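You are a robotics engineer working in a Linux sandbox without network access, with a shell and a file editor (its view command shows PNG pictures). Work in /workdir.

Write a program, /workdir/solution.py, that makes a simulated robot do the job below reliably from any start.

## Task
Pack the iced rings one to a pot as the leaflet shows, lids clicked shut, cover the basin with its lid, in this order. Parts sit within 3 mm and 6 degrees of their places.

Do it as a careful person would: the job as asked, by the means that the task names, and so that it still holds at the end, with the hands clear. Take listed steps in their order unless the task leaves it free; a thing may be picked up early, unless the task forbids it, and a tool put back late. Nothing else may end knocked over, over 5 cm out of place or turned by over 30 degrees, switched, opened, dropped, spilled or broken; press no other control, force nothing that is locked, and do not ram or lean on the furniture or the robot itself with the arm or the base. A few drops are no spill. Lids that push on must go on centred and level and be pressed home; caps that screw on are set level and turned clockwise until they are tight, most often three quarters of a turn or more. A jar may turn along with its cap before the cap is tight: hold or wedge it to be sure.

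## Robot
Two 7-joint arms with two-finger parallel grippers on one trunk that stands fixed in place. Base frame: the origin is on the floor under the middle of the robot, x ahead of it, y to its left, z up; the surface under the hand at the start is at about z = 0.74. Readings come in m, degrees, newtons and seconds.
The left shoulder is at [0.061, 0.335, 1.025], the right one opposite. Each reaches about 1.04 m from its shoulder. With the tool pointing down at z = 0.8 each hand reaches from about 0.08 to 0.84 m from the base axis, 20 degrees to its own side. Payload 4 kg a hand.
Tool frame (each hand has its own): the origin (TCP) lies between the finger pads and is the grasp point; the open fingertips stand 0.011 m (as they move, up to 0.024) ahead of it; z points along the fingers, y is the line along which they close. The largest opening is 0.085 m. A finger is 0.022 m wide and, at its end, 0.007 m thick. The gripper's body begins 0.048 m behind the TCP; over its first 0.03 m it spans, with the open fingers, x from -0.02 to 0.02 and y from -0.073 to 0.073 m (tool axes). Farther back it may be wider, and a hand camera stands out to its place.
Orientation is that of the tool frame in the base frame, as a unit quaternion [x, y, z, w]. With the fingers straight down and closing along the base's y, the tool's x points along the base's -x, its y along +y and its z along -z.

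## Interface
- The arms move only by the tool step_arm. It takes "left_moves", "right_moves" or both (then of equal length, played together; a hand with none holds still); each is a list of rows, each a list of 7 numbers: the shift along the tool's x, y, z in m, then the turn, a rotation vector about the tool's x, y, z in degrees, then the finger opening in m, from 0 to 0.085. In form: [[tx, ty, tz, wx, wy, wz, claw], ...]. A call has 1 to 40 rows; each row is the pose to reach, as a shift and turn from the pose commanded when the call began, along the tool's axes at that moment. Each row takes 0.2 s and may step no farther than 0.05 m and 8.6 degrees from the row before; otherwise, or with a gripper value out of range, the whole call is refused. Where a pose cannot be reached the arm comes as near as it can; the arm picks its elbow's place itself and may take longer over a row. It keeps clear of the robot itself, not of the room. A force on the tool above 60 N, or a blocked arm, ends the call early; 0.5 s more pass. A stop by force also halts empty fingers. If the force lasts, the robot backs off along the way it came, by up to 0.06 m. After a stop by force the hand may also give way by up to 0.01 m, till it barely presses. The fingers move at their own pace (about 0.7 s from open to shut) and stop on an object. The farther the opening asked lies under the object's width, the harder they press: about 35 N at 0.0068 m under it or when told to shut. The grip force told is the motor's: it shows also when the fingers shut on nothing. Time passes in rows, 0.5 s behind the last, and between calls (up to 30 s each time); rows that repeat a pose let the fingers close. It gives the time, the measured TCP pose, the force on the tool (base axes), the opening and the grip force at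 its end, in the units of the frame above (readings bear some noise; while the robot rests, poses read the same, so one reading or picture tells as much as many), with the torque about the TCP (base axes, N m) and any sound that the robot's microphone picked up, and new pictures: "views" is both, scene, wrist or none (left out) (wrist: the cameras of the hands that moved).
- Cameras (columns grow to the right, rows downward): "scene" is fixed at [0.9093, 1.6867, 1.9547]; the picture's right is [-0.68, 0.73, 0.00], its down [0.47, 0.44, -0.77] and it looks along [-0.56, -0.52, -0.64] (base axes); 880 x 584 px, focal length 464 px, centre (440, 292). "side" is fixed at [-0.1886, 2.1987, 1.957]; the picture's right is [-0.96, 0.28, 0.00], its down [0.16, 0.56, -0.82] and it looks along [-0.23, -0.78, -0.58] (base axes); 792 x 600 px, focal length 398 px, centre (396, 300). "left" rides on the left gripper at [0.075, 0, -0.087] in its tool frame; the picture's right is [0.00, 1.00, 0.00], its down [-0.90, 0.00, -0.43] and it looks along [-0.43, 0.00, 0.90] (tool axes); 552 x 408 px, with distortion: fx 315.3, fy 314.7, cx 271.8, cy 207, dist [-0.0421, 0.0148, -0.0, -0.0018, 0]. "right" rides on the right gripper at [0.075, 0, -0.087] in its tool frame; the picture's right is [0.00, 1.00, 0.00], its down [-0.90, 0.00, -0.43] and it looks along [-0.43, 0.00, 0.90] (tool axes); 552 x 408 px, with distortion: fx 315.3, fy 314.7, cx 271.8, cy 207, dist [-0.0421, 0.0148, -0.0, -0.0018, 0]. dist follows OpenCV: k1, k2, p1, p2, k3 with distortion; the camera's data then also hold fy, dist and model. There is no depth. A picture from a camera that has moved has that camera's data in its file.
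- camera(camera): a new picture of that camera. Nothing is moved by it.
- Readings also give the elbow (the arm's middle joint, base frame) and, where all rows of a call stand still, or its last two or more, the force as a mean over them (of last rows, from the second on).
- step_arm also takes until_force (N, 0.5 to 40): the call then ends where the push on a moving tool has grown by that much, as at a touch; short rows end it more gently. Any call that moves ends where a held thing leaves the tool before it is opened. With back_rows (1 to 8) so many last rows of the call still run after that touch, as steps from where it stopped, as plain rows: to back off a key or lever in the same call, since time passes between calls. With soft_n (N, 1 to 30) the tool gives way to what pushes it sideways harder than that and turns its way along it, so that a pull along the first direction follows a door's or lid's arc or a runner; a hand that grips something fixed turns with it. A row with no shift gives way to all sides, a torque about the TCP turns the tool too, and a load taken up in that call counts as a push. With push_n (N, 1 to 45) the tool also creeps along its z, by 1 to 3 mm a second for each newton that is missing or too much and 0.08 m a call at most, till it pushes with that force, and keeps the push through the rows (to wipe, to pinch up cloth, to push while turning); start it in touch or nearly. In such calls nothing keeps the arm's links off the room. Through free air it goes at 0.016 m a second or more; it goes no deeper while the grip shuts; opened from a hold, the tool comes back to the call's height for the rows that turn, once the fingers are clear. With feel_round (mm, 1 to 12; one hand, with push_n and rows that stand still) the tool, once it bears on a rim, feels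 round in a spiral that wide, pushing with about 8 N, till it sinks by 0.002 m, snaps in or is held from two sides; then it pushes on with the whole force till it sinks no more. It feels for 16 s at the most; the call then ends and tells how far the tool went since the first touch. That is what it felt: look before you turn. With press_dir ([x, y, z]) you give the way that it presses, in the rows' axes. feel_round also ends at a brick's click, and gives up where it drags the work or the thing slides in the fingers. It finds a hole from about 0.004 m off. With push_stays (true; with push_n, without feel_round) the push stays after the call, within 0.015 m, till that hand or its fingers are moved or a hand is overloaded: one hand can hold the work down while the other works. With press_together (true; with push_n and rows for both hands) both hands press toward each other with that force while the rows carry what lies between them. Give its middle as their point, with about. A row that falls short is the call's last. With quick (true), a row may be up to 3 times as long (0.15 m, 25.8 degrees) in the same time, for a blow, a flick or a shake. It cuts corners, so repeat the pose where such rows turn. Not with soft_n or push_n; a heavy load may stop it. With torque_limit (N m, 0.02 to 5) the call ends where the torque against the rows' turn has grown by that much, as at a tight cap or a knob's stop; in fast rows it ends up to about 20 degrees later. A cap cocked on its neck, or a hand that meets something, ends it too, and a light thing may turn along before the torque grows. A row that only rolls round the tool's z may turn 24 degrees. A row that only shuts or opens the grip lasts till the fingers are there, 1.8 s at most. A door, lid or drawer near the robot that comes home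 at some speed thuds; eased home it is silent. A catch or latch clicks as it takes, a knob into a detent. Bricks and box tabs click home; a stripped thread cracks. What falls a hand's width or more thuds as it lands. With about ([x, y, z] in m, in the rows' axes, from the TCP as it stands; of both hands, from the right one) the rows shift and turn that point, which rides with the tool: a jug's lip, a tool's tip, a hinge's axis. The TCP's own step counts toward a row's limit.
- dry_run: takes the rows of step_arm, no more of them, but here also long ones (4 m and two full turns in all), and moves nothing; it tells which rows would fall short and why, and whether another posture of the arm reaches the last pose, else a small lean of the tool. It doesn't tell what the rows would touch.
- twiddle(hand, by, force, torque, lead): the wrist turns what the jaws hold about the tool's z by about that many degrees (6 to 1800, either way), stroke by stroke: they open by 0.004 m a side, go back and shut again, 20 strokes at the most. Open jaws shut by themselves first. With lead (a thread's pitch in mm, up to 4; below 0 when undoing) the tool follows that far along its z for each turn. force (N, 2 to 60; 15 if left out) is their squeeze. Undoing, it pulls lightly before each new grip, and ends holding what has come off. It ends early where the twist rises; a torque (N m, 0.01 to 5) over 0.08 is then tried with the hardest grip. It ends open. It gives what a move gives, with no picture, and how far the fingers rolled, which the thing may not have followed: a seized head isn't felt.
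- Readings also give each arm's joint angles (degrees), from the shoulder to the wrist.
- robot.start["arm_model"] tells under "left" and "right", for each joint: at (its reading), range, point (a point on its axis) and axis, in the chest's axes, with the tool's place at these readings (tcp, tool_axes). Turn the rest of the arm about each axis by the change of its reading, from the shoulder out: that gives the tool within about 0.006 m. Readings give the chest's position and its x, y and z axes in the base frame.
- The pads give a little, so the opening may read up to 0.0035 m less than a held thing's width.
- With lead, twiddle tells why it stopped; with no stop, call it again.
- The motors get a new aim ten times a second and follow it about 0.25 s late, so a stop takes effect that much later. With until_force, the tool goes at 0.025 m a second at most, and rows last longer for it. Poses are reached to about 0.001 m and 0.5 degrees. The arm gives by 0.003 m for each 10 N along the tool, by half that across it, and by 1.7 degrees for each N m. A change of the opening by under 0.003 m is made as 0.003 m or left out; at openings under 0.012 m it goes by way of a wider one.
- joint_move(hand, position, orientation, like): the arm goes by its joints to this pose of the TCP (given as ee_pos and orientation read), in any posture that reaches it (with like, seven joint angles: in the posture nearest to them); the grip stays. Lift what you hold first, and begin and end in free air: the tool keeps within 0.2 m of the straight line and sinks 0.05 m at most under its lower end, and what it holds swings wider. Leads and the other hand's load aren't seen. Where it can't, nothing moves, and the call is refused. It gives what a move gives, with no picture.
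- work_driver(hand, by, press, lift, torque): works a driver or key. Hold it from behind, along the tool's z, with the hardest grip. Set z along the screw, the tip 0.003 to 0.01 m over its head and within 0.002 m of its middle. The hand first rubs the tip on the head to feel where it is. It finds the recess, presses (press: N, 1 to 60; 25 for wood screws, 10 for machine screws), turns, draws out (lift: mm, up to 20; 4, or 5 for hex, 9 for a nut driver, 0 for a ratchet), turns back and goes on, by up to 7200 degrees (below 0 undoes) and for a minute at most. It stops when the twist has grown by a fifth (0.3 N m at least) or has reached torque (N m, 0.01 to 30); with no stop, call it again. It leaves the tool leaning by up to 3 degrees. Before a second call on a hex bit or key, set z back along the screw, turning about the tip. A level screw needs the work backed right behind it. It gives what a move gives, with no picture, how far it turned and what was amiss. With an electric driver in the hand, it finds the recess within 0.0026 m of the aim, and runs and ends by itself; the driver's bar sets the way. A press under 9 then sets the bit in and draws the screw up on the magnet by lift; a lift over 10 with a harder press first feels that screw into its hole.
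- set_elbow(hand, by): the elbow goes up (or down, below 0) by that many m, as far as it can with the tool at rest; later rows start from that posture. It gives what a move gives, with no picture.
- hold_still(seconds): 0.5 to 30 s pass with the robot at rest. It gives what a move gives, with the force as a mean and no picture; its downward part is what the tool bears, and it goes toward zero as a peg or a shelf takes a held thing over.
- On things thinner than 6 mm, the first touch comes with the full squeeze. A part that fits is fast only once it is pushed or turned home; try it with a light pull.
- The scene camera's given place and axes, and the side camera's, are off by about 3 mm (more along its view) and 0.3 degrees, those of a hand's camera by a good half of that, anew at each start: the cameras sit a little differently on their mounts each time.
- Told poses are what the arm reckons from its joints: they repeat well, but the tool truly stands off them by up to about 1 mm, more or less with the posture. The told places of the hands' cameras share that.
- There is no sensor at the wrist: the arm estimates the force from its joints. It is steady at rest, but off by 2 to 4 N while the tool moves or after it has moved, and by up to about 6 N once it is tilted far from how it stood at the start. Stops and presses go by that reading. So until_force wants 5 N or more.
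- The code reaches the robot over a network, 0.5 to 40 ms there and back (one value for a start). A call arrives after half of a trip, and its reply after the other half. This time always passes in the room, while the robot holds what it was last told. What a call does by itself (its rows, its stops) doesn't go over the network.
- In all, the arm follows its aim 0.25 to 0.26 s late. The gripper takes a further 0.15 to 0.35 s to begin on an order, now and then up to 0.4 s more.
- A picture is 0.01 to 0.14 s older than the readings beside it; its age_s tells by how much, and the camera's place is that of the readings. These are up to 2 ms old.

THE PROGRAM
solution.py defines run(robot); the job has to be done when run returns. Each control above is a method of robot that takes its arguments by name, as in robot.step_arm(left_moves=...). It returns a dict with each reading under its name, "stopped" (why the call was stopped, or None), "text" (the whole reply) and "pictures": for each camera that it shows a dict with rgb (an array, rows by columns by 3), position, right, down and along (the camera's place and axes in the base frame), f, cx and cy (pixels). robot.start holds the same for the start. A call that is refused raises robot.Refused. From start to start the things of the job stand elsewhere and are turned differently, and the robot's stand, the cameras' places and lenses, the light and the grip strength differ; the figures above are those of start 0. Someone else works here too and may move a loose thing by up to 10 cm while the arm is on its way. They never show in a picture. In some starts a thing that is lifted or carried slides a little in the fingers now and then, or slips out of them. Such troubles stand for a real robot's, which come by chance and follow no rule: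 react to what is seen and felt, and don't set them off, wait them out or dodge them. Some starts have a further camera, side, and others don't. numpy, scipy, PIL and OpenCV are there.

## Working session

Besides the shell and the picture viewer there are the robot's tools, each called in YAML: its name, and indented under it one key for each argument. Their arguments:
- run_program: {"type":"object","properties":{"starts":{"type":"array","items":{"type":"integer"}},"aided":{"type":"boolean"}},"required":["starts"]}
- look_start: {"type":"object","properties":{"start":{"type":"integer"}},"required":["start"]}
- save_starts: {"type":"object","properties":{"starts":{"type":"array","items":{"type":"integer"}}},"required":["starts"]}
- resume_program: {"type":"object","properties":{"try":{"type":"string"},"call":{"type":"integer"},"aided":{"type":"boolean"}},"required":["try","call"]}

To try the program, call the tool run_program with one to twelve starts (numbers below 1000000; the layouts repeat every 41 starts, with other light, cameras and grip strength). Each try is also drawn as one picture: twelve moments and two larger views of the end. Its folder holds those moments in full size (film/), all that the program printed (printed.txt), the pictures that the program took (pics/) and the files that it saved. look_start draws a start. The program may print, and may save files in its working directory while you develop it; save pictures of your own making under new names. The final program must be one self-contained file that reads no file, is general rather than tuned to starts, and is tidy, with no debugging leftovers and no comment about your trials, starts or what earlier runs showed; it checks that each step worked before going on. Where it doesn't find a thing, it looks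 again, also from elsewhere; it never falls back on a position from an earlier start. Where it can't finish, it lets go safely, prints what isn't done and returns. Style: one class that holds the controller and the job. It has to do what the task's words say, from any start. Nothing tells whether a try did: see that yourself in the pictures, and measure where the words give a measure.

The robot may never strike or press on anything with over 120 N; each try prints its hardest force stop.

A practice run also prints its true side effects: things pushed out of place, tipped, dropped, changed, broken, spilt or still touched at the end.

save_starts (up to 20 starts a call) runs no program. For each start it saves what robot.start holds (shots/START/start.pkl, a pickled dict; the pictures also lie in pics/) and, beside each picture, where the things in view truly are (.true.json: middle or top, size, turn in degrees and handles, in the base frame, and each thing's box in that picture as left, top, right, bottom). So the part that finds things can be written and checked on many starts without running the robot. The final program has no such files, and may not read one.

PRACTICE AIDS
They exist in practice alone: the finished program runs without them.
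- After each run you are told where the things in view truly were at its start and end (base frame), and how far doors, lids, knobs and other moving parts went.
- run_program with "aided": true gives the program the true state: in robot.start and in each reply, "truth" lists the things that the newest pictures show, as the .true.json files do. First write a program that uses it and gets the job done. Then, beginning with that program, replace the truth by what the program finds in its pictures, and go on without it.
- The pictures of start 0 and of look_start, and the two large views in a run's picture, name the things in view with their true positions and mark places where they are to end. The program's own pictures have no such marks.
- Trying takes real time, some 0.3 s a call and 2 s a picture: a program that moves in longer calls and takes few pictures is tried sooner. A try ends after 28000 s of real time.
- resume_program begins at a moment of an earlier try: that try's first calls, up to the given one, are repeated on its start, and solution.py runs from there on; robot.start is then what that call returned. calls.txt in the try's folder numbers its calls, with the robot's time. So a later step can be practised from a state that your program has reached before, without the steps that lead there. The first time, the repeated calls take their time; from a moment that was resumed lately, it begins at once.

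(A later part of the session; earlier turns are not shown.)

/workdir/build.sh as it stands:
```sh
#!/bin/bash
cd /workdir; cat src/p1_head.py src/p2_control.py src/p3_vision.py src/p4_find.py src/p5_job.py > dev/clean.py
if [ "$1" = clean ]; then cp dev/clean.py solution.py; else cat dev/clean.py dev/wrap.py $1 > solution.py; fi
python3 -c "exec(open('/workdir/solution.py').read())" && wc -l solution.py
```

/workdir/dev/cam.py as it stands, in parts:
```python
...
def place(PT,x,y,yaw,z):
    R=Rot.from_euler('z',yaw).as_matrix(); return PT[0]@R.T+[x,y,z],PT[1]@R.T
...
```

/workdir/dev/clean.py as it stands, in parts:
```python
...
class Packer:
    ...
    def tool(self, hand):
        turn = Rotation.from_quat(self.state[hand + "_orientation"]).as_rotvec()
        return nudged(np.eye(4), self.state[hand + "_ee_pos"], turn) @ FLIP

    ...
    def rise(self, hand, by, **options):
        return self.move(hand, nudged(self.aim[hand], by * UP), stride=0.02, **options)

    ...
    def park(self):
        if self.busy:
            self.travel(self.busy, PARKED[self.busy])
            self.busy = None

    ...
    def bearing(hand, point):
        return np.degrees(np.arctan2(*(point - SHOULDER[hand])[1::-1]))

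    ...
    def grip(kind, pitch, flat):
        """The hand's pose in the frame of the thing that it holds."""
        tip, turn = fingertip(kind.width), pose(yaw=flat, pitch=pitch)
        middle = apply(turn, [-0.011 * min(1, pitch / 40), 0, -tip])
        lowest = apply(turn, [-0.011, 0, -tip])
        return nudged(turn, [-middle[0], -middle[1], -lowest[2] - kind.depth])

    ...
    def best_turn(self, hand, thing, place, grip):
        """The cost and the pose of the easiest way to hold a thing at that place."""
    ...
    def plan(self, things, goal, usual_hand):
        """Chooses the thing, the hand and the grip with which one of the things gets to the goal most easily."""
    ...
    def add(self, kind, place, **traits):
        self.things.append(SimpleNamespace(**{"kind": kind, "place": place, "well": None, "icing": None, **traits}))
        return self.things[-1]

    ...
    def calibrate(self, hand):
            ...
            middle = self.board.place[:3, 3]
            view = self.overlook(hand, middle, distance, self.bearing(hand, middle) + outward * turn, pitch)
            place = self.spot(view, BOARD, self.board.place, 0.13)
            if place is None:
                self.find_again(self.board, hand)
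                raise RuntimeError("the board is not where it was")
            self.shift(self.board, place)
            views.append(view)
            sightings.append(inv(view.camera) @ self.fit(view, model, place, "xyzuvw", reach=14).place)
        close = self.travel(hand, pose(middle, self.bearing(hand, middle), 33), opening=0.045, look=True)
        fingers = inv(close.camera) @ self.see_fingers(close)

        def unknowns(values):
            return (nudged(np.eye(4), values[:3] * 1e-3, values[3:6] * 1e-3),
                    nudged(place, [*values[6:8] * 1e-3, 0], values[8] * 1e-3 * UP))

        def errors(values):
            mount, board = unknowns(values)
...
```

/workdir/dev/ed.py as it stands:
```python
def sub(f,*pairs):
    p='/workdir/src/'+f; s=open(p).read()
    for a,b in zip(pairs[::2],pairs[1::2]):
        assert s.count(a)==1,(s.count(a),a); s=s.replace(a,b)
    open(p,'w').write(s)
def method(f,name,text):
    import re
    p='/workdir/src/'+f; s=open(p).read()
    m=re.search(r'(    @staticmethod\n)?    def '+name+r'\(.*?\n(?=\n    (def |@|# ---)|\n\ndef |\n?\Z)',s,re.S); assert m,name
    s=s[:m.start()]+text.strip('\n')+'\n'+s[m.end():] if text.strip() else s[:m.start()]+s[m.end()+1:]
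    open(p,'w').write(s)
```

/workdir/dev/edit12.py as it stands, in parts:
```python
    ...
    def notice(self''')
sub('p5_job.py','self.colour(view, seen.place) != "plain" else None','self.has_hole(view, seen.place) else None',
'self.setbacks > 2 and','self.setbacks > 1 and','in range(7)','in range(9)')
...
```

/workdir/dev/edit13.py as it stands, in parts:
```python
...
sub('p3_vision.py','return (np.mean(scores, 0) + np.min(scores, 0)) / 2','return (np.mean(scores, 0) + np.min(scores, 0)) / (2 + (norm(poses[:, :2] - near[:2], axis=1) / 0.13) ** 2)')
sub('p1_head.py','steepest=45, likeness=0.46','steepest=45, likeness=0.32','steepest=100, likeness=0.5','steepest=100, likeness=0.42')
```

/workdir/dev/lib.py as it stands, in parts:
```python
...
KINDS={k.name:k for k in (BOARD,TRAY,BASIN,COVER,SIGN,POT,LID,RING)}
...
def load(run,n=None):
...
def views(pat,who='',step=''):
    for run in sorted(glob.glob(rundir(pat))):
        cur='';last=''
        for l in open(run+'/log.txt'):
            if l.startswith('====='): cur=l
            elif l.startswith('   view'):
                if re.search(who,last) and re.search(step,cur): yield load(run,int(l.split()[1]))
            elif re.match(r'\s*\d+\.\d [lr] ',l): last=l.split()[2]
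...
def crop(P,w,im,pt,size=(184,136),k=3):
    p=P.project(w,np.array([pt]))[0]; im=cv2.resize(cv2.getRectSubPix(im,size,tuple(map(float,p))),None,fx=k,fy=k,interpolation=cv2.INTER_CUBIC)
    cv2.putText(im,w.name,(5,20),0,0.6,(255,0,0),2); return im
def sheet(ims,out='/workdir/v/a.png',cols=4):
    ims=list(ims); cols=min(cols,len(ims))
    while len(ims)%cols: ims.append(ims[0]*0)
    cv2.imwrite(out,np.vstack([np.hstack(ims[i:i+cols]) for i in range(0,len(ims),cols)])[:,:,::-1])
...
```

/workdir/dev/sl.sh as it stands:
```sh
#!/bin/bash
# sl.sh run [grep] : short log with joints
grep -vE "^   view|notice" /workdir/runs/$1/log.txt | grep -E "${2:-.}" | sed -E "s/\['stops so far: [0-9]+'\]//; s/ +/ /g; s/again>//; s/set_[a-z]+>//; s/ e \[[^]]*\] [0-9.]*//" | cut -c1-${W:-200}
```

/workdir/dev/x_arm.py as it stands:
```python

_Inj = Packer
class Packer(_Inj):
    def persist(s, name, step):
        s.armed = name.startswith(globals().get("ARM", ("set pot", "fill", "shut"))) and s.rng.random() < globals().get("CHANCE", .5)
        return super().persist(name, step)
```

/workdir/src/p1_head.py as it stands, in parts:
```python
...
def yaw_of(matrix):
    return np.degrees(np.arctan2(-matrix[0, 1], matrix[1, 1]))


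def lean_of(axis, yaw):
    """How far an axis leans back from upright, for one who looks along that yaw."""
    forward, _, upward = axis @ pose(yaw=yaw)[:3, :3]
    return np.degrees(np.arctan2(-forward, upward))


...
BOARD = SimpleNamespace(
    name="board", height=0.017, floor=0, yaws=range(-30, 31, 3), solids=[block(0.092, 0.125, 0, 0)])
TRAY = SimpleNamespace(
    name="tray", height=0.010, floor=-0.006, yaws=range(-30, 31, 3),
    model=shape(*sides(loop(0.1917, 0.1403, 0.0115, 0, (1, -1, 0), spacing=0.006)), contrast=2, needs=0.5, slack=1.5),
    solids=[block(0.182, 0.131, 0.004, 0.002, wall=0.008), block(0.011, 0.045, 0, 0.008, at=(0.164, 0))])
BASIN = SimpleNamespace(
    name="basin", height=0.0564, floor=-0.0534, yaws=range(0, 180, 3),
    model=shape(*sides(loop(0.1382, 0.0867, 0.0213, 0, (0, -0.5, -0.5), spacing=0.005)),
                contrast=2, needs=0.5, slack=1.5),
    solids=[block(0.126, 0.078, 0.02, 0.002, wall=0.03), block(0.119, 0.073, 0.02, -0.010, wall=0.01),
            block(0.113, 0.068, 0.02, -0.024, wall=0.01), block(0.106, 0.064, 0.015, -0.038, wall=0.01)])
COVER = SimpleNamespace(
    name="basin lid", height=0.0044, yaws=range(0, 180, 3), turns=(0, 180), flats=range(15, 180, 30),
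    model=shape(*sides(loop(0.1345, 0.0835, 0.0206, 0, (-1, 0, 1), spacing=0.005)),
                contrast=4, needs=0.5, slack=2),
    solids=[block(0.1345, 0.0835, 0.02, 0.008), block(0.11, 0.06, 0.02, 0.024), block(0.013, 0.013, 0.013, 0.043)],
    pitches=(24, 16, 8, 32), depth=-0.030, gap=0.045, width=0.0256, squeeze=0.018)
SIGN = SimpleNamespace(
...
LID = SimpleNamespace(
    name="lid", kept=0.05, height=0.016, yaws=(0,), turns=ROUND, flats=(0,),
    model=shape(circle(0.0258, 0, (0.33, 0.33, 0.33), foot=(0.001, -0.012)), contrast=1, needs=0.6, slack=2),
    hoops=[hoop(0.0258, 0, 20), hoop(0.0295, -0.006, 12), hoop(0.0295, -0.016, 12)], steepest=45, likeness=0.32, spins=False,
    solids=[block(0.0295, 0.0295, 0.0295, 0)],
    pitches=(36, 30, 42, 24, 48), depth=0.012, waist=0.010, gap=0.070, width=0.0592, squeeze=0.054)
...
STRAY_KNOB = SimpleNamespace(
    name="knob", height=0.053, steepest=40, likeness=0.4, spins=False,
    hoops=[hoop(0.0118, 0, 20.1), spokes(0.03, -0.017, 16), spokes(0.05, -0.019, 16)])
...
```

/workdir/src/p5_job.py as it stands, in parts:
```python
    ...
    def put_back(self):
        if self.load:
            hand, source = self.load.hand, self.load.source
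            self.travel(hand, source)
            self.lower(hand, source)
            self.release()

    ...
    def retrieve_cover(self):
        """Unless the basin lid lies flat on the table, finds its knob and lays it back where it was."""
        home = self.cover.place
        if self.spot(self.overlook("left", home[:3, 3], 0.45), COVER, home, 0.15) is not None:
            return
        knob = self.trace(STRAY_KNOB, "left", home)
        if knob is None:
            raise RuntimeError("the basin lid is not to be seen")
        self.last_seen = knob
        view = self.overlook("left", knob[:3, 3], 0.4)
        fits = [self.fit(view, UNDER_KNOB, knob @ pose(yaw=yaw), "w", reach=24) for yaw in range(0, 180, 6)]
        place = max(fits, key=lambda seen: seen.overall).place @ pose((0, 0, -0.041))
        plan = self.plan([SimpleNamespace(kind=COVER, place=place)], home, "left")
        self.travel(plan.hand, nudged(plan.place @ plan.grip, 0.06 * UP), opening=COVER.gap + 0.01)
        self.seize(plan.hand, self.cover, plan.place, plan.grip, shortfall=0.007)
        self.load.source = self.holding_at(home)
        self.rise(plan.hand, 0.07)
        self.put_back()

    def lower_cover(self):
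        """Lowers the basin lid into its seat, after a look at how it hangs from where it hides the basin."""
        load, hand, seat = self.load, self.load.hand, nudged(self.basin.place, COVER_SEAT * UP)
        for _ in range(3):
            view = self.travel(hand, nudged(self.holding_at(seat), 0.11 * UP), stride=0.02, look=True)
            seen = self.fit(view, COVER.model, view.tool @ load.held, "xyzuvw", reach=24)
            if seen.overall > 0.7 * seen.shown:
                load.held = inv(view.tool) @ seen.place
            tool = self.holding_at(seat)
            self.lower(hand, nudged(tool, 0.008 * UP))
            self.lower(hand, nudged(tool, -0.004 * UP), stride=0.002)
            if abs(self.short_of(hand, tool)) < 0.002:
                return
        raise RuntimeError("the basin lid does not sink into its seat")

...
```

```bash
cd /workdir && W=260 dev/sl.sh 034_start36 | awk '/plan left basin lid \[0.56 0.084\] yaw -72/{f=1} f{print; n++} n>22{exit}'
```

```text
 plan left basin lid [0.56 0.084] yaw -72 pitch 24 clear 20.0 tilt 0 spin -87 z 0.744 t 0.1
1133.9 l travel n19 p [0.5593 0.0872 0.9197] y-72 pi24 F [-0.1, 1.0, 4.4] w 0.0452 0.0 q [ 51 43 60 95 114 -70 -78] ey 0.11 
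 fit COVER still_there ok sup 0.92 sh 0.70 [0.56 0.0834 0.7444] y92.6 d [-0.3 -0.3 0. ] 
1140.6 l take>lower n29 p [0.5586 0.0868 0.8254] y-72 pi24 F [-0.4, 1.4, 3.2] w 0.0452 0.1 q [ 47 51 54 100 104 -63 -67] ey 0.09 
 fit COVER take ok sup 1.00 sh 0.56 [0.56 0.084 0.7444] y92.6 d [-0. 0.6 0. ] 
1143.4 l take>seize>lower n11 p [0.5596 0.0879 0.8001] y-72 pi24 F [-1.6, 1.3, 2.8] w 0.0452 0.1 q [ 46 53 52 101 101 -61 -64] ey 0.09 
1145.1 l take>seize n3 p [0.5598 0.0881 0.801 ] y-72 pi24 F [-1.6, 2.0, 4.6] w 0.0255 43.4 q [ 46 53 52 101 101 -61 -64] ey 0.09 
1153.3 l travel n38 p [0.6461 0.4134 0.8785] y50 pi24 F [0.3, 2.6, 1.0] w 0.0255 44.0 q [ 39 86 112 92 94 -87 -175] ey 0.07 
1156.1 l peer_past>travel n11 p [0.5875 0.433 0.8983] y50 pi24 F [0.8, 1.9, -0.3] w 0.0255 43.9 q [ 41 83 114 103 97 -88 -165] ey 0.07 
 fit BASIN still_there ok sup 1.00 sh 0.33 [0.6493 0.4182 0.7964] y35.1 d [-0.2 -0.1 0. ] 
1159.3 l lower_cover>travel n12 p [0.6451 0.416 0.9611] y49 pi24 F [0.0, 1.4, -0.8] w 0.0255 43.7 q [ 34 85 127 86 91 -103 -175] ey 0.11 
 fit COVER lower_cover ok sup 0.97 sh 0.48 [0.6479 0.4187 0.9001] y34.3 d [ 0.3 -0.3 -4.4] 
1160.2 l lower_cover>lower n30 p [0.6451 0.416 0.9611] y49 pi24 F [0.1, 1.5, -0.9] w 0.0255 43.3 q [ 34 85 127 86 91 -103 -175] ey 0.11 ['left hand out of reach, approached as far as the arm can: row 1 (row 1: joint 7 at its end (1 is at the shoulder); short b
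!!!! RuntimeError('the left hand fell short')
1166.3 l recover>put_back>travel n28 p [0.5601 0.0876 0.8841] y-72 pi24 F [0.2, 0.8, 1.7] w 0.0255 43.3 q [ 58 68 92 98 90 -98 -69] ey 0.01 
1171.9 l recover>put_back>lower n26 p [0.5603 0.0882 0.8053] y-73 pi24 F [0.0, 1.7, 1.6] w 0.0255 43.8 q [ 56 75 86 101 82 -94 -64] ey -0.0 ["stopped in row 25 (left hand): the force on the tool changed by as much as was asked; the commanded pose now lies on t
1173.7 l recover>put_back>release n3 p [0.5603 0.0882 0.8053] y-73 pi24 F [0.4, 1.5, 0.8] w 0.0455 0.0 q [ 56 75 86 101 82 -94 -64] ey -0.0 
1175.6 l recover>put_back>release>rise n7 p [0.5609 0.0881 0.8501] y-73 pi24 F [0.4, 1.5, 1.1] w 0.0455 0.1 q [ 57 71 90 99 87 -96 -66] ey 0.0 
1177.4 l recover>travel n6 p [0.5604 0.0887 0.8801] y-73 pi24 F [-0.3, 0.8, -0.7] w 0.0455 0.2 q [ 57 68 92 98 89 -98 -68] ey 0.01 
 unfold left [ 57 68 92 98 89 -98 -68] [-10 6 2 93 -2 71 12] 11.6 None
1190.5 l park>travel n5 p [0.4601 0.4 1.0899] y-0 pi10 F [-0.2, 2.1, 0.3] w 0.0455 0.0 q [-10 6 2 93 -2 71 12] ey 0.34 
 unfold right [ 18 7 1 92 3 72 -17] [ 18 7 1 92 3 72 -17] 0.8 None
 unfold left [-10 6 2 93 -2 71 12] [-10 6 2 93 -2 71 12] 0.8 None
```

```bash
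cd /workdir && cat > dev/t_cov2.py <<'E'
exec(open('/workdir/dev/lib.py').read())
seen=set()
for f in sorted(glob.glob('/workdir/runs/0[12]*/s_set_pot_1.pkl')):
    st=int(f.split('start')[1].split('/')[0])%41
    if st in seen: continue
    seen.add(st)
    d=pickle.load(open(f,'rb'))
    v=sorted(glob.glob(os.path.dirname(f)+'/v*.pkl'))
    if not v: continue
    P,w=load(v[0]); P.things=[]; P.load=None
    for t in d['things']:
        t=dict(t); t=P.add(KINDS[t.pop('kind')],**t)
        for a,k in(('board',BOARD),('tray',TRAY),('basin',BASIN),('cover',COVER)):
            if t.kind is k: setattr(P,a,t)
    out=''
    for flats in (range(15,180,30),range(45,136,30)):
        COVER.flats=flats; COVER.pitches=(24,30,16)
        try:
            p=P.plan([P.cover],P.basin.place,'left'); T=p.place@p.grip
            c,pl=P.best_turn(p.hand,P.cover,P.basin.place,p.grip); G=pl@p.grip
            out+=f'| {p.hand} flat {yaw_of(p.grip):.0f} pitch {lean_of(p.grip[:3,2],yaw_of(p.grip)):.0f} yaw {yaw_of(T):.0f}>{yaw_of(G):.0f} twist {yaw_of(T)-P.bearing(p.hand,T[:3,3]):.0f} {yaw_of(G)-P.bearing(p.hand,G[:3,3]):.0f} '
        except RuntimeError as e: out+='| none'
    print(st,out)
E
python3 dev/t_cov2.py
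```

```text
1 | left flat 75 pitch 24 yaw -15>-35 twist 19 -44 | left flat 75 pitch 24 yaw -15>-35 twist 19 -44 
2 | left flat 75 pitch 24 yaw -15>-16 twist 26 -18 | left flat 75 pitch 24 yaw -15>-16 twist 26 -18 
23 | left flat 45 pitch 24 yaw -45>59 twist -24 45 | left flat 45 pitch 24 yaw -45>59 twist -24 45 
3 | left flat 75 pitch 24 yaw -15>-16 twist 22 -24 | left flat 75 pitch 24 yaw -15>-16 twist 22 -24 
4 | left flat 45 pitch 24 yaw -45>20 twist 0 27 | left flat 45 pitch 24 yaw -45>20 twist 0 27 
5 | left flat 105 pitch 24 yaw 15>-21 twist 42 -32 | left flat 105 pitch 24 yaw 15>-21 twist 42 -32 
6 | left flat 45 pitch 24 yaw -45>-15 twist -4 -19 | left flat 45 pitch 24 yaw -45>-15 twist -4 -19 
7 | left flat 75 pitch 24 yaw -15>-13 twist 22 -23 | left flat 75 pitch 24 yaw -15>-13 twist 22 -23 
8 | left flat 75 pitch 24 yaw -15>-29 twist 19 -37 | left flat 75 pitch 24 yaw -15>-29 twist 19 -37 
10 | left flat 45 pitch 24 yaw -45>-10 twist -0 -8 | left flat 45 pitch 24 yaw -45>-10 twist -0 -8 
11 | left flat 15 pitch 24 yaw -75>19 twist -35 18 | left flat 45 pitch 24 yaw -45>49 twist -5 49 
12 | left flat 75 pitch 24 yaw -15>-11 twist 26 -12 | left flat 75 pitch 24 yaw -15>-11 twist 26 -12 
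9 | left flat 75 pitch 24 yaw -15>-18 twist 27 -10 | left flat 75 pitch 24 yaw -15>-18 twist 27 -10 
13 | left flat 75 pitch 24 yaw -15>-7 twist 26 -6 | left flat 75 pitch 24 yaw -15>-7 twist 26 -6 
14 | left flat 45 pitch 24 yaw -45>49 twist -10 32 | left flat 45 pitch 24 yaw -45>49 twist -10 32 
15 | left flat 105 pitch 24 yaw 15>-16 twist 42 -27 | left flat 105 pitch 24 yaw 15>-16 twist 42 -27 
16 | left flat 15 pitch 24 yaw -75>53 twist -46 44 | left flat 105 pitch 24 yaw 15>-37 twist 44 -47 
17 | left flat 75 pitch 24 yaw -15>-10 twist 22 -14 | left flat 75 pitch 24 yaw -15>-10 twist 22 -14 
18 | left flat 45 pitch 24 yaw -45>29 twist -14 26 | left flat 45 pitch 24 yaw -45>29 twist -14 26 
19 | left flat 15 pitch 24 yaw -75>18 twist -34 19 | left flat 45 pitch 24 yaw -45>48 twist -3 49 
20 | left flat 45 pitch 24 yaw -45>17 twist -10 13 | left flat 45 pitch 24 yaw -45>17 twist -10 13 
21 | left flat 15 pitch 24 yaw -75>21 twist -35 12 | left flat 45 pitch 24 yaw -45>51 twist -4 42 
22 | left flat 45 pitch 24 yaw -45>38 twist -21 22 | left flat 45 pitch 24 yaw -45>38 twist -21 22 
24 | left flat 75 pitch 24 yaw -15>-10 twist 22 -18 | left flat 75 pitch 24 yaw -15>-10 twist 22 -18 
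25 | left flat 75 pitch 24 yaw -15>-11 twist 19 -13 | left flat 75 pitch 24 yaw -15>-11 twist 19 -13 
26 | left flat 45 pitch 24 yaw -45>1 twist -10 -14 | left flat 45 pitch 24 yaw -45>1 twist -10 -14 
27 | left flat 15 pitch 24 yaw -75>20 twist -33 25 | left flat 45 pitch 24 yaw -45>50 twist -3 56 
28 | left flat 75 pitch 24 yaw -15>11 twist 14 0 | left flat 75 pitch 24 yaw -15>11 twist 14 0 
29 | left flat 45 pitch 24 yaw -45>34 twist -7 36 | left flat 45 pitch 24 yaw -45>34 twist -7 36 
30 | left flat 75 pitch 24 yaw -15>-14 twist 21 -24 | left flat 75 pitch 24 yaw -15>-14 twist 21 -24 
31 | left flat 105 pitch 24 yaw 15>-34 twist 46 -41 | left flat 105 pitch 24 yaw 15>-34 twist 46 -41 
32 | left flat 15 pitch 24 yaw -75>18 twist -38 10 | left flat 45 pitch 24 yaw -45>48 twist -8 40 
33 | left flat 105 pitch 24 yaw 15>-2 twist 42 -14 | left flat 105 pitch 24 yaw 15>-2 twist 42 -14 
34 | left flat 75 pitch 24 yaw -15>-23 twist 14 -34 | left flat 75 pitch 24 yaw -15>-23 twist 14 -34 
35 | left flat 75 pitch 24 yaw -15>-23 twist 19 -33 | left flat 75 pitch 24 yaw -15>-23 twist 19 -33 
36 | left flat 105 pitch 24 yaw 15>-40 twist 42 -48 | left flat 105 pitch 24 yaw 15>-40 twist 42 -48 
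37 | left flat 45 pitch 24 yaw -45>-27 twist 0 -29 | left flat 45 pitch 24 yaw -45>-27 twist 0 -29 
38 | left flat 75 pitch 24 yaw -15>7 twist 17 -6 | left flat 75 pitch 24 yaw -15>7 twist 17 -6 
39 | left flat 75 pitch 24 yaw -15>-40 twist 27 -41 | left flat 75 pitch 24 yaw -15>-40 twist 27 -41 
```

```bash
cd /workdir && python3 - <<'E'
import sys; sys.path.insert(0,'dev')
from ed import *
sub('p1_head.py','turns=(0, 180), flats=range(15, 180, 30),','turns=(0, 180), flats=(45, 75, 105, 135),',
 'pitches=(24, 16, 8, 32), depth=-0.030','pitches=(24, 16, 32, 8), depth=-0.030',
 'steepest=40, likeness=0.4, spins','steepest=40, likeness=0.3, spins')
sub('p5_job.py','"xyzuvw", reach=24)\n            if seen.overall','"xyzuvw", reach=14)\n            if seen.overall',
 '''        self.rise(plan.hand, 0.07)
        self.put_back()
''','''        self.rise(plan.hand, 0.07)
        self.put_back()
        self.park()
''')
E
cp -r src bak/b27; grep -l "snap" runs/02*/log.txt | wc -l; grep -c "does not click" runs/0*/log.txt | grep -v ":0"; grep -h "!!!!" runs/02[2-7]*/log.txt | sort | uniq -c | sort -rn
```

```text
39
runs/024_start34/log.txt:6
    221 !!!! RuntimeError('the load has left the fingers')
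     29 !!!! RuntimeError('the ring stays off the middle')
     15 !!!! RuntimeError('the sign is not to be seen')
     13 !!!! RuntimeError('the basin lid is not where it was')
     10 !!!! RuntimeError('the pot is not where it was')
      9 !!!! RuntimeError('the right hand was stopped')
      9 !!!! RuntimeError('the lid is not properly in the fingers')
      8 !!!! RuntimeError('the basin lid does not sink into its seat')
      7 !!!! RuntimeError('the lid is not where it was')
      6 !!!! RuntimeError('the lid does not click shut')
      5 !!!! RuntimeError('something is in the way at the ring')
      4 !!!! RuntimeError('the sign does not stand in its slot')
      4 !!!! RuntimeError('the ring has left its place')
      3 !!!! RuntimeError('the right hand fell short')
      2 !!!! RuntimeError('the pot is not properly in the fingers')
      2 !!!! RuntimeError('the pot cannot be lined up with its place')
      2 !!!! RuntimeError('the lid cannot be lined up with its place')
      1 !!!! RuntimeError('the sign is not where it was')
      1 !!!! RuntimeError('the ring is not where it was')
      1 !!!! RuntimeError('the ring is not properly in the fingers')
      1 !!!! RuntimeError('the pot does not sit in its place')
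      1 !!!! RuntimeError('the pot does not go into its well')
      1 !!!! RuntimeError('the lid has left its place')
      1 !!!! RuntimeError('the lid does not sit in its place')
      1 !!!! RuntimeError('the left hand was stopped')
      1 !!!! RuntimeError('the basin lid is not properly in the fingers')
      1 !!!! RuntimeError('something is in the way at the lid')
```

```bash
cd /workdir && W=200 dev/sl.sh 024_start34 "DROP|!!!!|=====|SCAN" | tail -50 | head -40; grep -n "view" runs/024_start34/log.txt | tail -1
```

```text
DROP ring [0.613 0.231 0.826]
!!!! RuntimeError('the load has left the fingers')
 SCAN 64 ring 0.84 [0.616 0.196 0.748] tilt 14 off 8 err [-1. 0. 1.] true tilt 0 t 5
===== fill pot 5 613
DROP ring [0.677 0.088 0.826]
!!!! RuntimeError('the load has left the fingers')
===== fill pot 6 668
===== fill pot 1 707
DROP ring [0.637 0.497 0.826]
!!!! RuntimeError('the load has left the fingers')
===== fill pot 2 794
===== fill pot 3 835
===== shut pot 1 892
===== shut pot 2 961
===== shut pot 3 1016
DROP lid [ 0.696 -0.036 0.834]
!!!! RuntimeError('the load has left the fingers')
 SCAN 129 lid 0.39 [ 0.695 -0.088 0.768] tilt 14 off 59 err [-2. 2. 9.] true tilt 154 t 9
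 SCAN 132 lid 0.45 [ 0.697 -0.088 0.762] tilt 7 off 4 err [-0. 2. 3.] true tilt 154 t 11
!!!! RuntimeError('the lid is not properly in the fingers')
 SCAN 140 lid 0.46 [ 0.696 -0.087 0.765] tilt 13 off 1 err [-0. -1. 8.] true tilt 157 t 6
!!!! RuntimeError('the lid is not properly in the fingers')
 SCAN 148 lid 0.45 [ 0.694 -0.084 0.764] tilt 7 off 6 err [-1. 1. 7.] true tilt 158 t 9
!!!! RuntimeError('the lid is not properly in the fingers')
 SCAN 158 lid 0.45 [ 0.694 -0.079 0.762] tilt 26 off 5 err [-1. 3. 6.] true tilt 160 t 7
!!!! RuntimeError('the lid does not click shut')
!!!! RuntimeError('the lid does not click shut')
!!!! RuntimeError('the lid does not click shut')
!!!! RuntimeError('the lid has left its place')
 SCAN 192 lid 0.45 [0.764 0.009 0.787] tilt 9 off 5 err [0. 1. 7.] true tilt 180 t 7
===== shut pot 4 1890
DROP lid [0.624 0.115 0.834]
!!!! RuntimeError('the load has left the fingers')
 SCAN 214 lid 0.44 [0.617 0.117 0.761] tilt 24 off 8 err [-2. -1. 3.] true tilt 156 t 6
!!!! RuntimeError('the lid does not click shut')
 SCAN 236 lid 0.43 [0.681 0.168 0.787] tilt 6 off 3 err [-0. -1. 7.] true tilt 180 t 7
!!!! RuntimeError('the lid is not where it was')
 SCAN 247 lid 0.53 [ 0.646 -0.145 0.76 ] tilt 9 off 1 err [-1. -1. 8.] true tilt 180 t 7
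!!!! RuntimeError('the lid does not click shut')
 SCAN 267 lid 0.44 [0.679 0.169 0.785] tilt 6 off 4 err [-2. 1. 5.] true tilt 180 t 7
2061:   view 329
```

```bash
cd /workdir && W=170 dev/sl.sh 024_start34 | awk '/SCAN 158/{f=1} f{print; n++} n>75{exit}' | sed -E 's/q \[[^]]*\] ey [-0-9.]*//'; grep -n "^   view" runs/024_start34/log.txt | awk -F'[: ]+' '$3>=158 && $3<=175' | head -0; tail -30 runs/024_start34/log.txt | grep -E "=====|!!!!"
```

```text
 SCAN 158 lid 0.45 [ 0.694 -0.079 0.762] tilt 26 off 5 err [-1. 3. 6.] true tilt 160 t 7
 plan right lid [ 0.694 -0.08 ] yaw 50 pitch 10 clear 7.4 t 0.0
1243.1 r bring>round_up>retrieve>travel n7 p [ 0.6926 -0.0803 0.8474] y50 pi10 F [-0.6, -1.7, 2.3] w 0.0705 0.0  
1248.4 r bring>round_up>retrieve>seize>lower n23 p [ 0.6943 -0.0806 0.7778] y50 pi10 F [-0.2, -2.4, 2.7] w 0.0705 0.1  
1249.9 r bring>round_up>retrieve>seize n3 p [ 0.6943 -0.0806 0.7778] y50 pi10 F [0.5, -2.6, 1.7] w 0.0595 12.6  
1251.6 r bring>round_up>retrieve>rise n6 p [ 0.6937 -0.0803 0.8075] y50 pi10 F [0.0, -0.5, -0.5] w 0.0595 12.8  
1254.5 r bring>round_up>retrieve>put_back>travel n12 p [ 0.6354 -0.1471 0.843 ] y30 pi30 F [-0.4, -2.5, 1.0] w 0.0595 12.8  
1259.2 r bring>round_up>retrieve>put_back>lower n24 p [ 0.6362 -0.1476 0.7758] y30 pi31 F [-0.6, -2.3, 2.4] w 0.0595 12.2  ["stopped
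1260.7 r bring>round_up>retrieve>put_back>release n3 p [ 0.6353 -0.1482 0.7758] y30 pi31 F [-0.5, -0.5, 1.9] w 0.07 0.1  
1262.6 r bring>round_up>retrieve>put_back>release>rise n7 p [ 0.6357 -0.1481 0.8201] y30 pi31 F [-2.4, -3.0, -2.0] w 0.07 0.1  
1266.6 r bring>round_up>park>travel n17 p [0.5804 0.0002 1.0505] y25 pi10 F [0.9, -2.3, -0.3] w 0.07 0.1  
 unfold left [-13 6 -2 93 -2 71 12] [-13 6 -2 93 -2 71 12] 0.8 None
 unfold right [ 58 45 64 57 -43 88 16] [ 81 29 99 93 -32 82 19] 2.3 None
1271.8 r bring>carry>fetch>gather>find_find>overlook>travel n8 p [ 0.531 -0.2331 1.1078] y-0 pi25 F [-0.5, -3.2, 3.2] w 0.0848 0.1  
 fit TRAY spot ok sup 0.74 sh 1.00 [ 0.6071 -0.2321 0.7552] y-3.6 d [-1.5 -1.4 5.2] 
1275.3 r bring>carry>fetch>gather>overlook>travel n13 p [ 0.6023 -0.2352 0.9072] y0 pi26 F [-0.3, -1.6, 0.6] w 0.0848 0.1  
 plan right lid [ 0.641 -0.149] yaw 20 pitch 36 clear 6.3 t 0.1
1278.1 r bring>carry>fetch>travel n9 p [ 0.6381 -0.1506 0.8482] y20 pi36 F [-1.4, -1.8, 2.0] w 0.07 0.1  
 plan right lid [ 0.641 -0.147] yaw 40 pitch 36 clear 10.1 t 0.1
1280.5 r bring>carry>fetch>travel n8 p [ 0.6384 -0.1496 0.8477] y40 pi36 F [-1.4, -3.4, 1.0] w 0.07 0.0  
1285.2 r bring>carry>fetch>take>lower n19 p [ 0.6393 -0.1489 0.794 ] y40 pi36 F [-1.0, -3.1, 0.8] w 0.07 0.0  
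 fit LID take ok sup 1.00 sh 1.00 [ 0.6421 -0.1466 0.76 ] y-0.0 d [0.7 0.2 0. ] err [0.1 0.4] top 0.76 tilt 180
1287.9 r bring>carry>fetch>take>seize>lower n11 p [ 0.6398 -0.1484 0.7695] y40 pi36 F [-1.9, -1.8, 3.4] w 0.07 0.0  
1289.4 r bring>carry>fetch>take>seize n3 p [ 0.6398 -0.1484 0.7695] y40 pi36 F [-1.8, -1.8, 3.4] w 0.0585 10.5  
1292.7 r bring>carry>line_up>travel n13 p [ 0.6905 -0.0182 0.8439] y21 pi36 F [-1.2, -2.8, -0.7] w 0.0585 10.6  
 fit BOARD still_there ok sup 1.00 sh 0.64 [0.7288 0.0864 0.757 ] y0.6 d [0.2 0. 0. ] err [-0.2 -0.6] top 0.757 tilt 0
 fit POT see_pot NO sup 0.48 sh 0.95 [0.7598 0.0075 0.772 ] y0.6 d [-0.1 0.1 0. ] err [-0.2 0.5] top 0.772 tilt 0
1294.7 r bring>carry>line_up>travel n7 p [0.7567 0.0065 0.8434] y21 pi36 F [-1.1, -2.9, 1.2] w 0.0585 10.0  
1298.3 r bring>carry>line_up>lower n15 p [0.7569 0.006 0.8046] y21 pi36 F [-0.7, -2.6, 2.2] w 0.0585 11.1  
 fit LID_ON_POT line_up ok sup 0.77 sh 0.78 [0.7571 0.0062 0.7951] y20.7 d [-2.5 -0.9 0. ] err [-1.9 -0.8] top 0.795 tilt 180
 fit BOARD still_there ok sup 1.00 sh 0.48 [0.729 0.0862 0.757 ] y0.6 d [ 0.1 -0.2 0. ] err [-0. -0.8] top 0.757 tilt 0
1301.1 r bring>carry>lower n13 p [0.7606 0.0069 0.7973] y21 pi36 F [-2.8, -1.9, 3.2] w 0.0585 11.0  ["stopped in row 11 (right hand): t
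1302.6 r bring>release n3 p [0.7606 0.0069 0.7973] y21 pi36 F [-2.7, -1.8, 2.2] w 0.07 0.1  
1304.5 r bring>release>rise n7 p [0.7608 0.0072 0.8417] y21 pi36 F [-2.7, -1.8, 0.6] w 0.07 0.1  
 fit POT see_pot ok sup 0.70 sh 1.00 [0.7603 0.007 0.772 ] y0.6 d [ 0.4 -0.3 0. ] err [ 0.3 -0. ] top 0.772 tilt 0
 fit LID_ON_POT seated ok sup 0.58 sh 1.00 [0.7598 0.0073 0.783 ] y0.6 d [-0.6 0.4 0. ] err [-3.2 -0.7] top 0.788 tilt 180
1306.5 r press n7 p [0.7549 0.0056 0.8281] y21 pi36 F [-0.4, -2.6, 2.2] w 0.0 18.9  
1308.8 r press>lower n9 p [0.7547 0.0057 0.8104] y21 pi36 F [-0.3, -4.2, 1.4] w 0.0 19.4  
1312.1 r press n14 p [0.7544 0.0049 0.8066] y21 pi37 F [0.5, -2.1, 16.4] w 0.0 16.1  
1314.0 r press n7 p [0.7625 0.0092 0.8403] y21 pi36 F [-2.0, -3.3, -2.4] w 0.0 19.3  
1315.8 r press n6 p [0.7616 0.0069 0.8425] y21 pi36 F [-0.4, -2.1, -0.2] w 0.07 0.0  
 fit POT see_pot ok sup 0.68 sh 1.00 [0.7604 0.0068 0.772 ] y0.6 d [ 0.1 -0.1 0. ] err [ 0.4 -0.2] top 0.772 tilt 0
 fit LID_ON_POT seated ok sup 0.62 sh 1.00 [0.76 0.0072 0.783 ] y0.6 d [-0.4 0.4 0. ] err [-3. -0.8] top 0.788 tilt 180
1317.7 r press n7 p [0.7558 0.0054 0.8283] y21 pi36 F [-0.4, -2.0, 1.3] w 0.0 21.2  
1320.1 r press>lower n9 p [0.7553 0.0056 0.8104] y21 pi36 F [-2.6, -2.0, 3.1] w 0.0 20.9  
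1323.4 r press n14 p [0.7542 0.0058 0.8062] y21 pi38 F [-3.6, -3.2, 25.7] w 0.0 15.8  
1325.3 r press n7 p [0.7611 0.0079 0.8299] y21 pi36 F [-2.1, -2.3, -1.1] w 0.0 20.5  
1327.0 r press n6 p [0.761 0.0069 0.8427] y21 pi36 F [-0.9, -1.4, 2.0] w 0.07 0.1  
 fit POT see_pot ok sup 0.66 sh 1.00 [0.7606 0.0067 0.772 ] y0.6 d [ 0.1 -0.1 0. ] err [ 0.6 -0.3] top 0.772 tilt 0
 fit LID_ON_POT seated ok sup 0.60 sh 1.00 [0.7603 0.0073 0.783 ] y0.6 d [-0.3 0.5 0. ] err [-2.7 -0.7] top 0.788 tilt 180
1329.0 r press n7 p [0.7551 0.0061 0.8282] y21 pi36 F [-1.3, -1.8, 2.0] w 0.0 20.2  
1331.3 r press>lower n9 p [0.756 0.0056 0.8106] y21 pi36 F [-2.7, -1.9, 3.5] w 0.0 20.9  
1334.6 r press n14 p [0.7548 0.0053 0.806 ] y21 pi39 F [-3.4, -4.3, 33.8] w 0.0 16.5  
1336.5 r press n7 p [0.7602 0.008 0.821 ] y21 pi36 F [-1.5, -3.3, -1.9] w 0.0 20.6  
1338.4 r press n7 p [0.7609 0.0065 0.8427] y21 pi36 F [-2.9, -3.4, 0.1] w 0.0705 0.0  
 fit POT see_pot ok sup 0.57 sh 1.00 [0.7609 0.0068 0.772 ] y0.6 d [0.3 0. 0. ] err [-0.1 -0.2] top 0.772 tilt 0
 fit LID_ON_POT seated ok sup 0.60 sh 1.00 [0.761 0.0072 0.783 ] y0.6 d [0. 0.4 0. ] err [-3. -0.8] top 0.788 tilt 180
!!!! RuntimeError('the lid does not click shut')
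1339.8 r recover n4 p [0.761 0.0066 0.8426] y21 pi36 F [-1.6, -2.2, 0.5] w 0.0813 0.1  
1341.3 r recover>travel n5 p [0.7607 0.0063 0.8477] y21 pi36 F [-2.1, -1.6, -0.9] w 0.0813 0.1  
1344.8 r park>travel n15 p [0.5799 0.0003 1.05 ] y25 pi10 F [-0.4, -1.3, 0.1] w 0.0813 0.1  
 unfold left [-13 6 -2 93 -2 71 12] [-13 6 -2 93 -2 71 12] 0.8 None
 unfold right [ 59 44 63 57 -42 87 15] [ 81 29 99 93 -32 82 19] 2.3 None
1352.4 r bring>inspect>overlook>travel n20 p [ 0.7081 -0.0184 0.8476] y26 pi33 F [-1.4, -2.2, 1.6] w 0.0853 0.1  
 fit BOARD still_there ok sup 1.00 sh 0.70 [0.729 0.0864 0.757 ] y0.6 d [-0. 0.1 0. ] err [-0. -0.6] top 0.757 tilt 0
 fit POT see_pot NO sup 0.42 sh 1.00 [0.7609 0.0069 0.772 ] y0.6 d [-0. 0. 0.] err [-0.1 -0.1] top 0.772 tilt 0
 fit LID_ON_POT seated ok sup 0.60 sh 1.00 [0.7624 0.0073 0.783 ] y0.6 d [1.5 0.4 0. ] err [-1.6 -0.7] top 0.788 tilt 180
1355.0 r press n10 p [0.7596 0.0065 0.8282] y26 pi33 F [-3.1, -2.5, 1.5] w 0.0 20.8  
1357.3 r press>lower n9 p [0.759 0.0063 0.8104] y26 pi33 F [-1.6, -2.3, 1.9] w 0.0 20.9  
1360.6 r press n14 p [0.7576 0.0056 0.8069] y26 pi34 F [-1.7, -1.7, 17.4] w 0.0 16.0  
1362.6 r press n7 p [0.7663 0.0095 0.8396] y26 pi33 F [-2.0, -0.4, -0.5] w 0.0 21.5  
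1365.3 r press n11 p [ 0.7086 -0.0188 0.8479] y26 pi33 F [-0.9, -2.1, 0.4] w 0.0707 0.1  
 fit POT see_pot NO sup 0.42 sh 1.00 [0.7602 0.0068 0.772 ] y0.6 d [-0.7 -0.1 0. ] err [ 0.2 -0.2] top 0.772 tilt 0
 fit LID_ON_POT seated ok sup 0.60 sh 1.00 [0.7618 0.0067 0.783 ] y0.6 d [ 0.9 -0.2 0. ] err [-1.2 -1.3] top 0.788 tilt 180
1367.9 r press n10 p [0.7582 0.0055 0.8287] y26 pi33 F [-1.3, -4.4, 0.9] w 0.0 19.7  
1370.2 r press>lower n9 p [0.7587 0.0051 0.8109] y26 pi33 F [1.0, -2.9, 2.1] w 0.0 19.9  
!!!! RuntimeError('the lid does not click shut')
===== clear the hands 2872
```

```bash
cd /workdir && grep -h "fit LID_ON_POT seated" runs/02[1-5]*/log.txt | grep -v "tilt 180" | awk '{print $4, $6}' | sort | uniq -c | sort -k3 -n | awk '{printf "%s:%s x%s  ", $2,$3,$1}'; echo; echo; grep -h "fit LID_ON_POT seated" runs/02[1-5]*/log.txt | grep "tilt 180" | awk '{printf "%s ", $6}'; echo;  grep -h "fit LID_ON_POT line_up" runs/02[1-5]*/log.txt | grep "tilt 180" | awk '{printf "%s ", $6}'; echo; grep -h "fit LID_ON_POT line_up" runs/02[1-5]*/log.txt | grep -v "tilt 180" | awk '{print $6}' | sort | uniq -c | awk '{printf "%s x%s  ", $2,$1}'; echo; grep -h "set_lid>bring>carry>lower" runs/02[1-5]*/log.txt | sed -E 's/.* e \[([^]]*)\].*/\1/' | awk '{printf "%.0f\n", $3}' | sort -n | uniq -c
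```

```text
NO:0.28 x5  NO:0.30 x21  NO:0.32 x9  NO:0.33 x14  NO:0.35 x1  NO:0.48 x1  ok:0.55 x2  ok:0.60 x1  ok:0.72 x1  ok:0.92 x1  ok:0.93 x2  ok:0.95 x2  ok:0.97 x1  ok:0.98 x2  ok:1.00 x313  

0.58 0.62 0.60 0.60 0.60 0.60 0.60 0.60 0.63 0.57 0.58 0.65 0.68 0.70 0.67 0.67 0.67 0.70 0.63 0.60 0.65 0.62 0.67 0.60 0.67 0.65 0.60 0.72 0.63 0.65 0.67 
0.77 0.76 0.69 0.79 
0.52 x1  0.53 x1  0.59 x1  0.62 x1  0.67 x1  0.69 x1  0.72 x2  0.73 x1  0.74 x1  0.79 x1  0.87 x1  0.89 x1  0.91 x1  0.96 x1  0.98 x15  1.00 x123  
      3 0
    107 1
     27 2
      4 3
      1 4
      1 5
      4 6
      1 8
      1 9
```

```bash
cd /workdir && cat > dev/t_up.py <<'E'
exec(open('/workdir/dev/lib.py').read())
ims=[];k=0
for P,w in views('024_start34','take>lower|line_up>lower|release>rise','shut pot [23]'):
    if 'put_back' in w.who: continue
    p=(w.tool@inv(P.grip(LID,36,0)))[:3,3]
    if 'release' in w.who: p=p-[0,0,.04]
    if 'take' in w.who: p=p-[0,0,.024]
    ims.append(crop(P,w,w.rgb,p,size=(240,200),k=2))
print(len(ims)); sheet(ims[:3]+ims[5:8],cols=3)
E
python3 dev/t_up.py
```

```text
10
```

View /workdir/v/a.png

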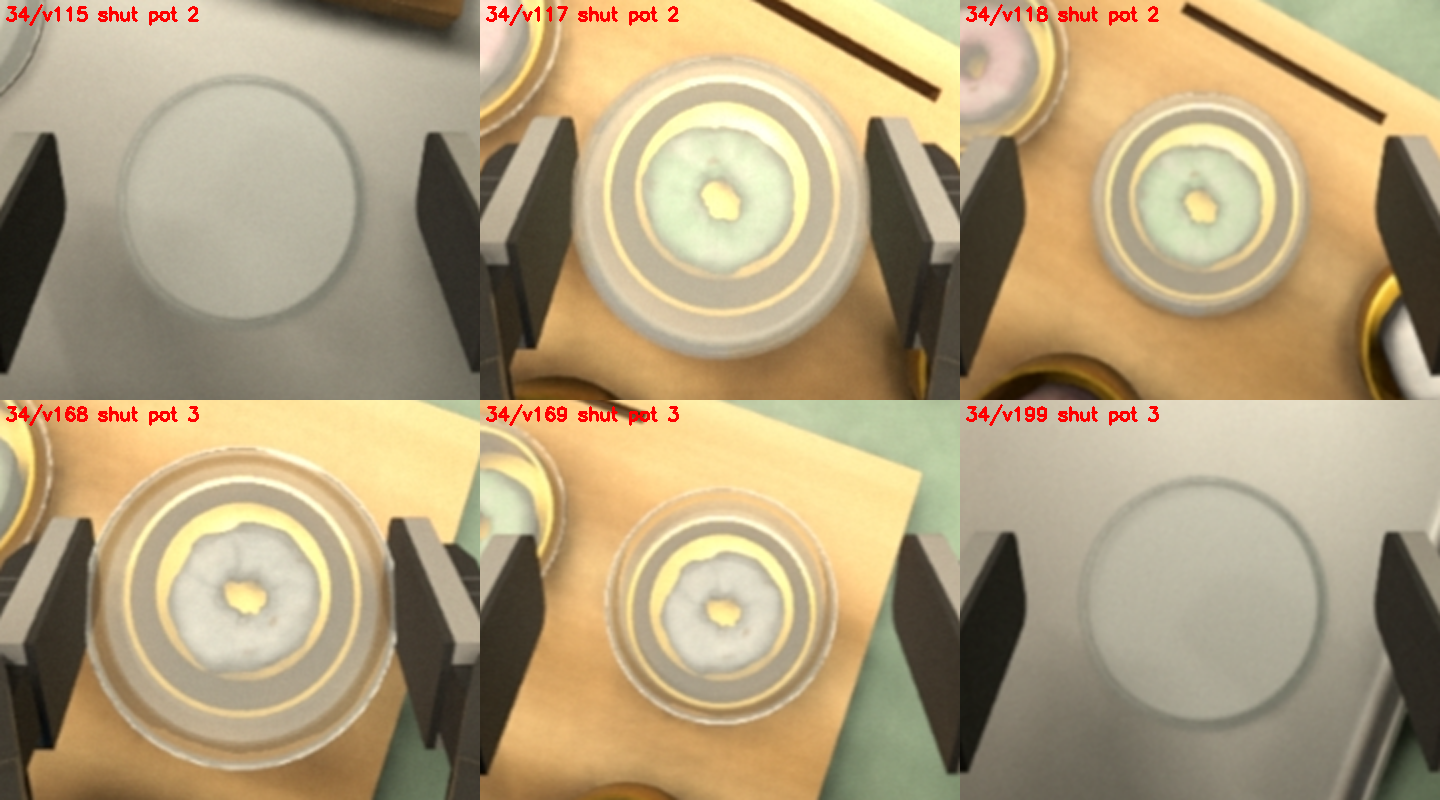

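```bash
cd /workdir && for r in runs/02[0125]_*; do n=$(grep -c DROP $r/log.txt); [ $n = 0 ] && echo "$(basename $r): $(awk '/^=====/{s=$2" "$3" "$4} /^!!!!/{gsub(/!!!! RuntimeError|the /,""); printf "[%s %s] ", s, $0}' $r/log.txt | cut -c1-330)"; done; ./build.sh
```

```text
020_start3: [shut pot 6 ('lid is not where it was')] 
020_start4: [set pot 4 ('pot is not where it was')] [shut pot 4 ('right hand was stopped')] [shut pot 5 ('right hand was stopped')] [shut pot 5 ('right hand was stopped')] [shut pot 5 ('right hand was stopped')] [shut pot 5 ('right hand was stopped')] [shut pot 5 ('right hand was stopped')] [shut pot 5 ('right hand was stopped')] [shut pot 
020_start5: [shut pot 6 ('lid is not where it was')] 
020_start6: 
020_start7: 
020_start8: 
021_start10: [cover the basin ('left hand fell short')] 
021_start11: [set pot 5 ('pot is not where it was')] [set pot 5 ('load has left fingers')] [shut pot 6 ('lid is not where it was')] 
021_start12: [set pot 5 ('load has left fingers')] [set pot 5 ('pot is not where it was')] [shut pot 5 ('load has left fingers')] [shut pot 5 ('lid is not where it was')] [shut pot 6 ('no loose lid is to be seen')] [shut pot 6 ('no loose lid is to be seen')] [shut pot 6 ('no loose lid is to be seen')] [shut pot 6 ('no loose lid is to be seen
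021_start23: [set the sign ('place of sign is out of reach')] [set the sign ('place of sign is out of reach')] [set the sign ('place of sign is out of reach')] [set the sign ('place of sign is out of reach')] [set the sign ('place of sign is out of reach')] [set the sign ('place of sign is out of reach')] [set the sign ('place of sign is out
021_start4: 
021_start9: [shut pot 3 ('load has left fingers')] 
025_start36: [set pot 2 ('pot is not where it was')] [shut pot 6 ('load has left fingers')] 
025_start37: [set pot 1 ('pot is not where it was')] [fill pot 3 ('load has left fingers')] [fill pot 3 ('something is in way at ring')] [cover the basin ('basin lid does not sink into its seat')] 
025_start38: 
025_start39: 
025_start54: [set pot 1 ('pot is not where it was')] [set pot 6 ('load has left fingers')] [set the sign ('sign does not stand in its slot')] 
025_start55: [cover the basin ('basin lid does not sink into its seat')] [cover the basin ('basin lid is not where it was')] 
025_start56: [set the sign ('sign does not stand in its slot')] 
025_start57: [set pot 5 ('pot is not where it was')] [set pot 5 ('pot does not sit in its place')] [cover the basin ('basin lid does not sink into its seat')] 
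025_start58: [shut pot 6 ('load has left fingers')] 
025_start59: [set pot 3 ('pot is not where it was')] [cover the basin ('basin lid does not sink into its seat')] 
025_start60: 
025_start61: [set pot 1 ('pot is not where it was')] [set the sign ('sign does not stand in its slot')] 
1457 solution.py
```

```bash
cd /workdir && ./build.sh "dev/x_inj.py dev/x_arm.py"
```

```text
1490 solution.py
```

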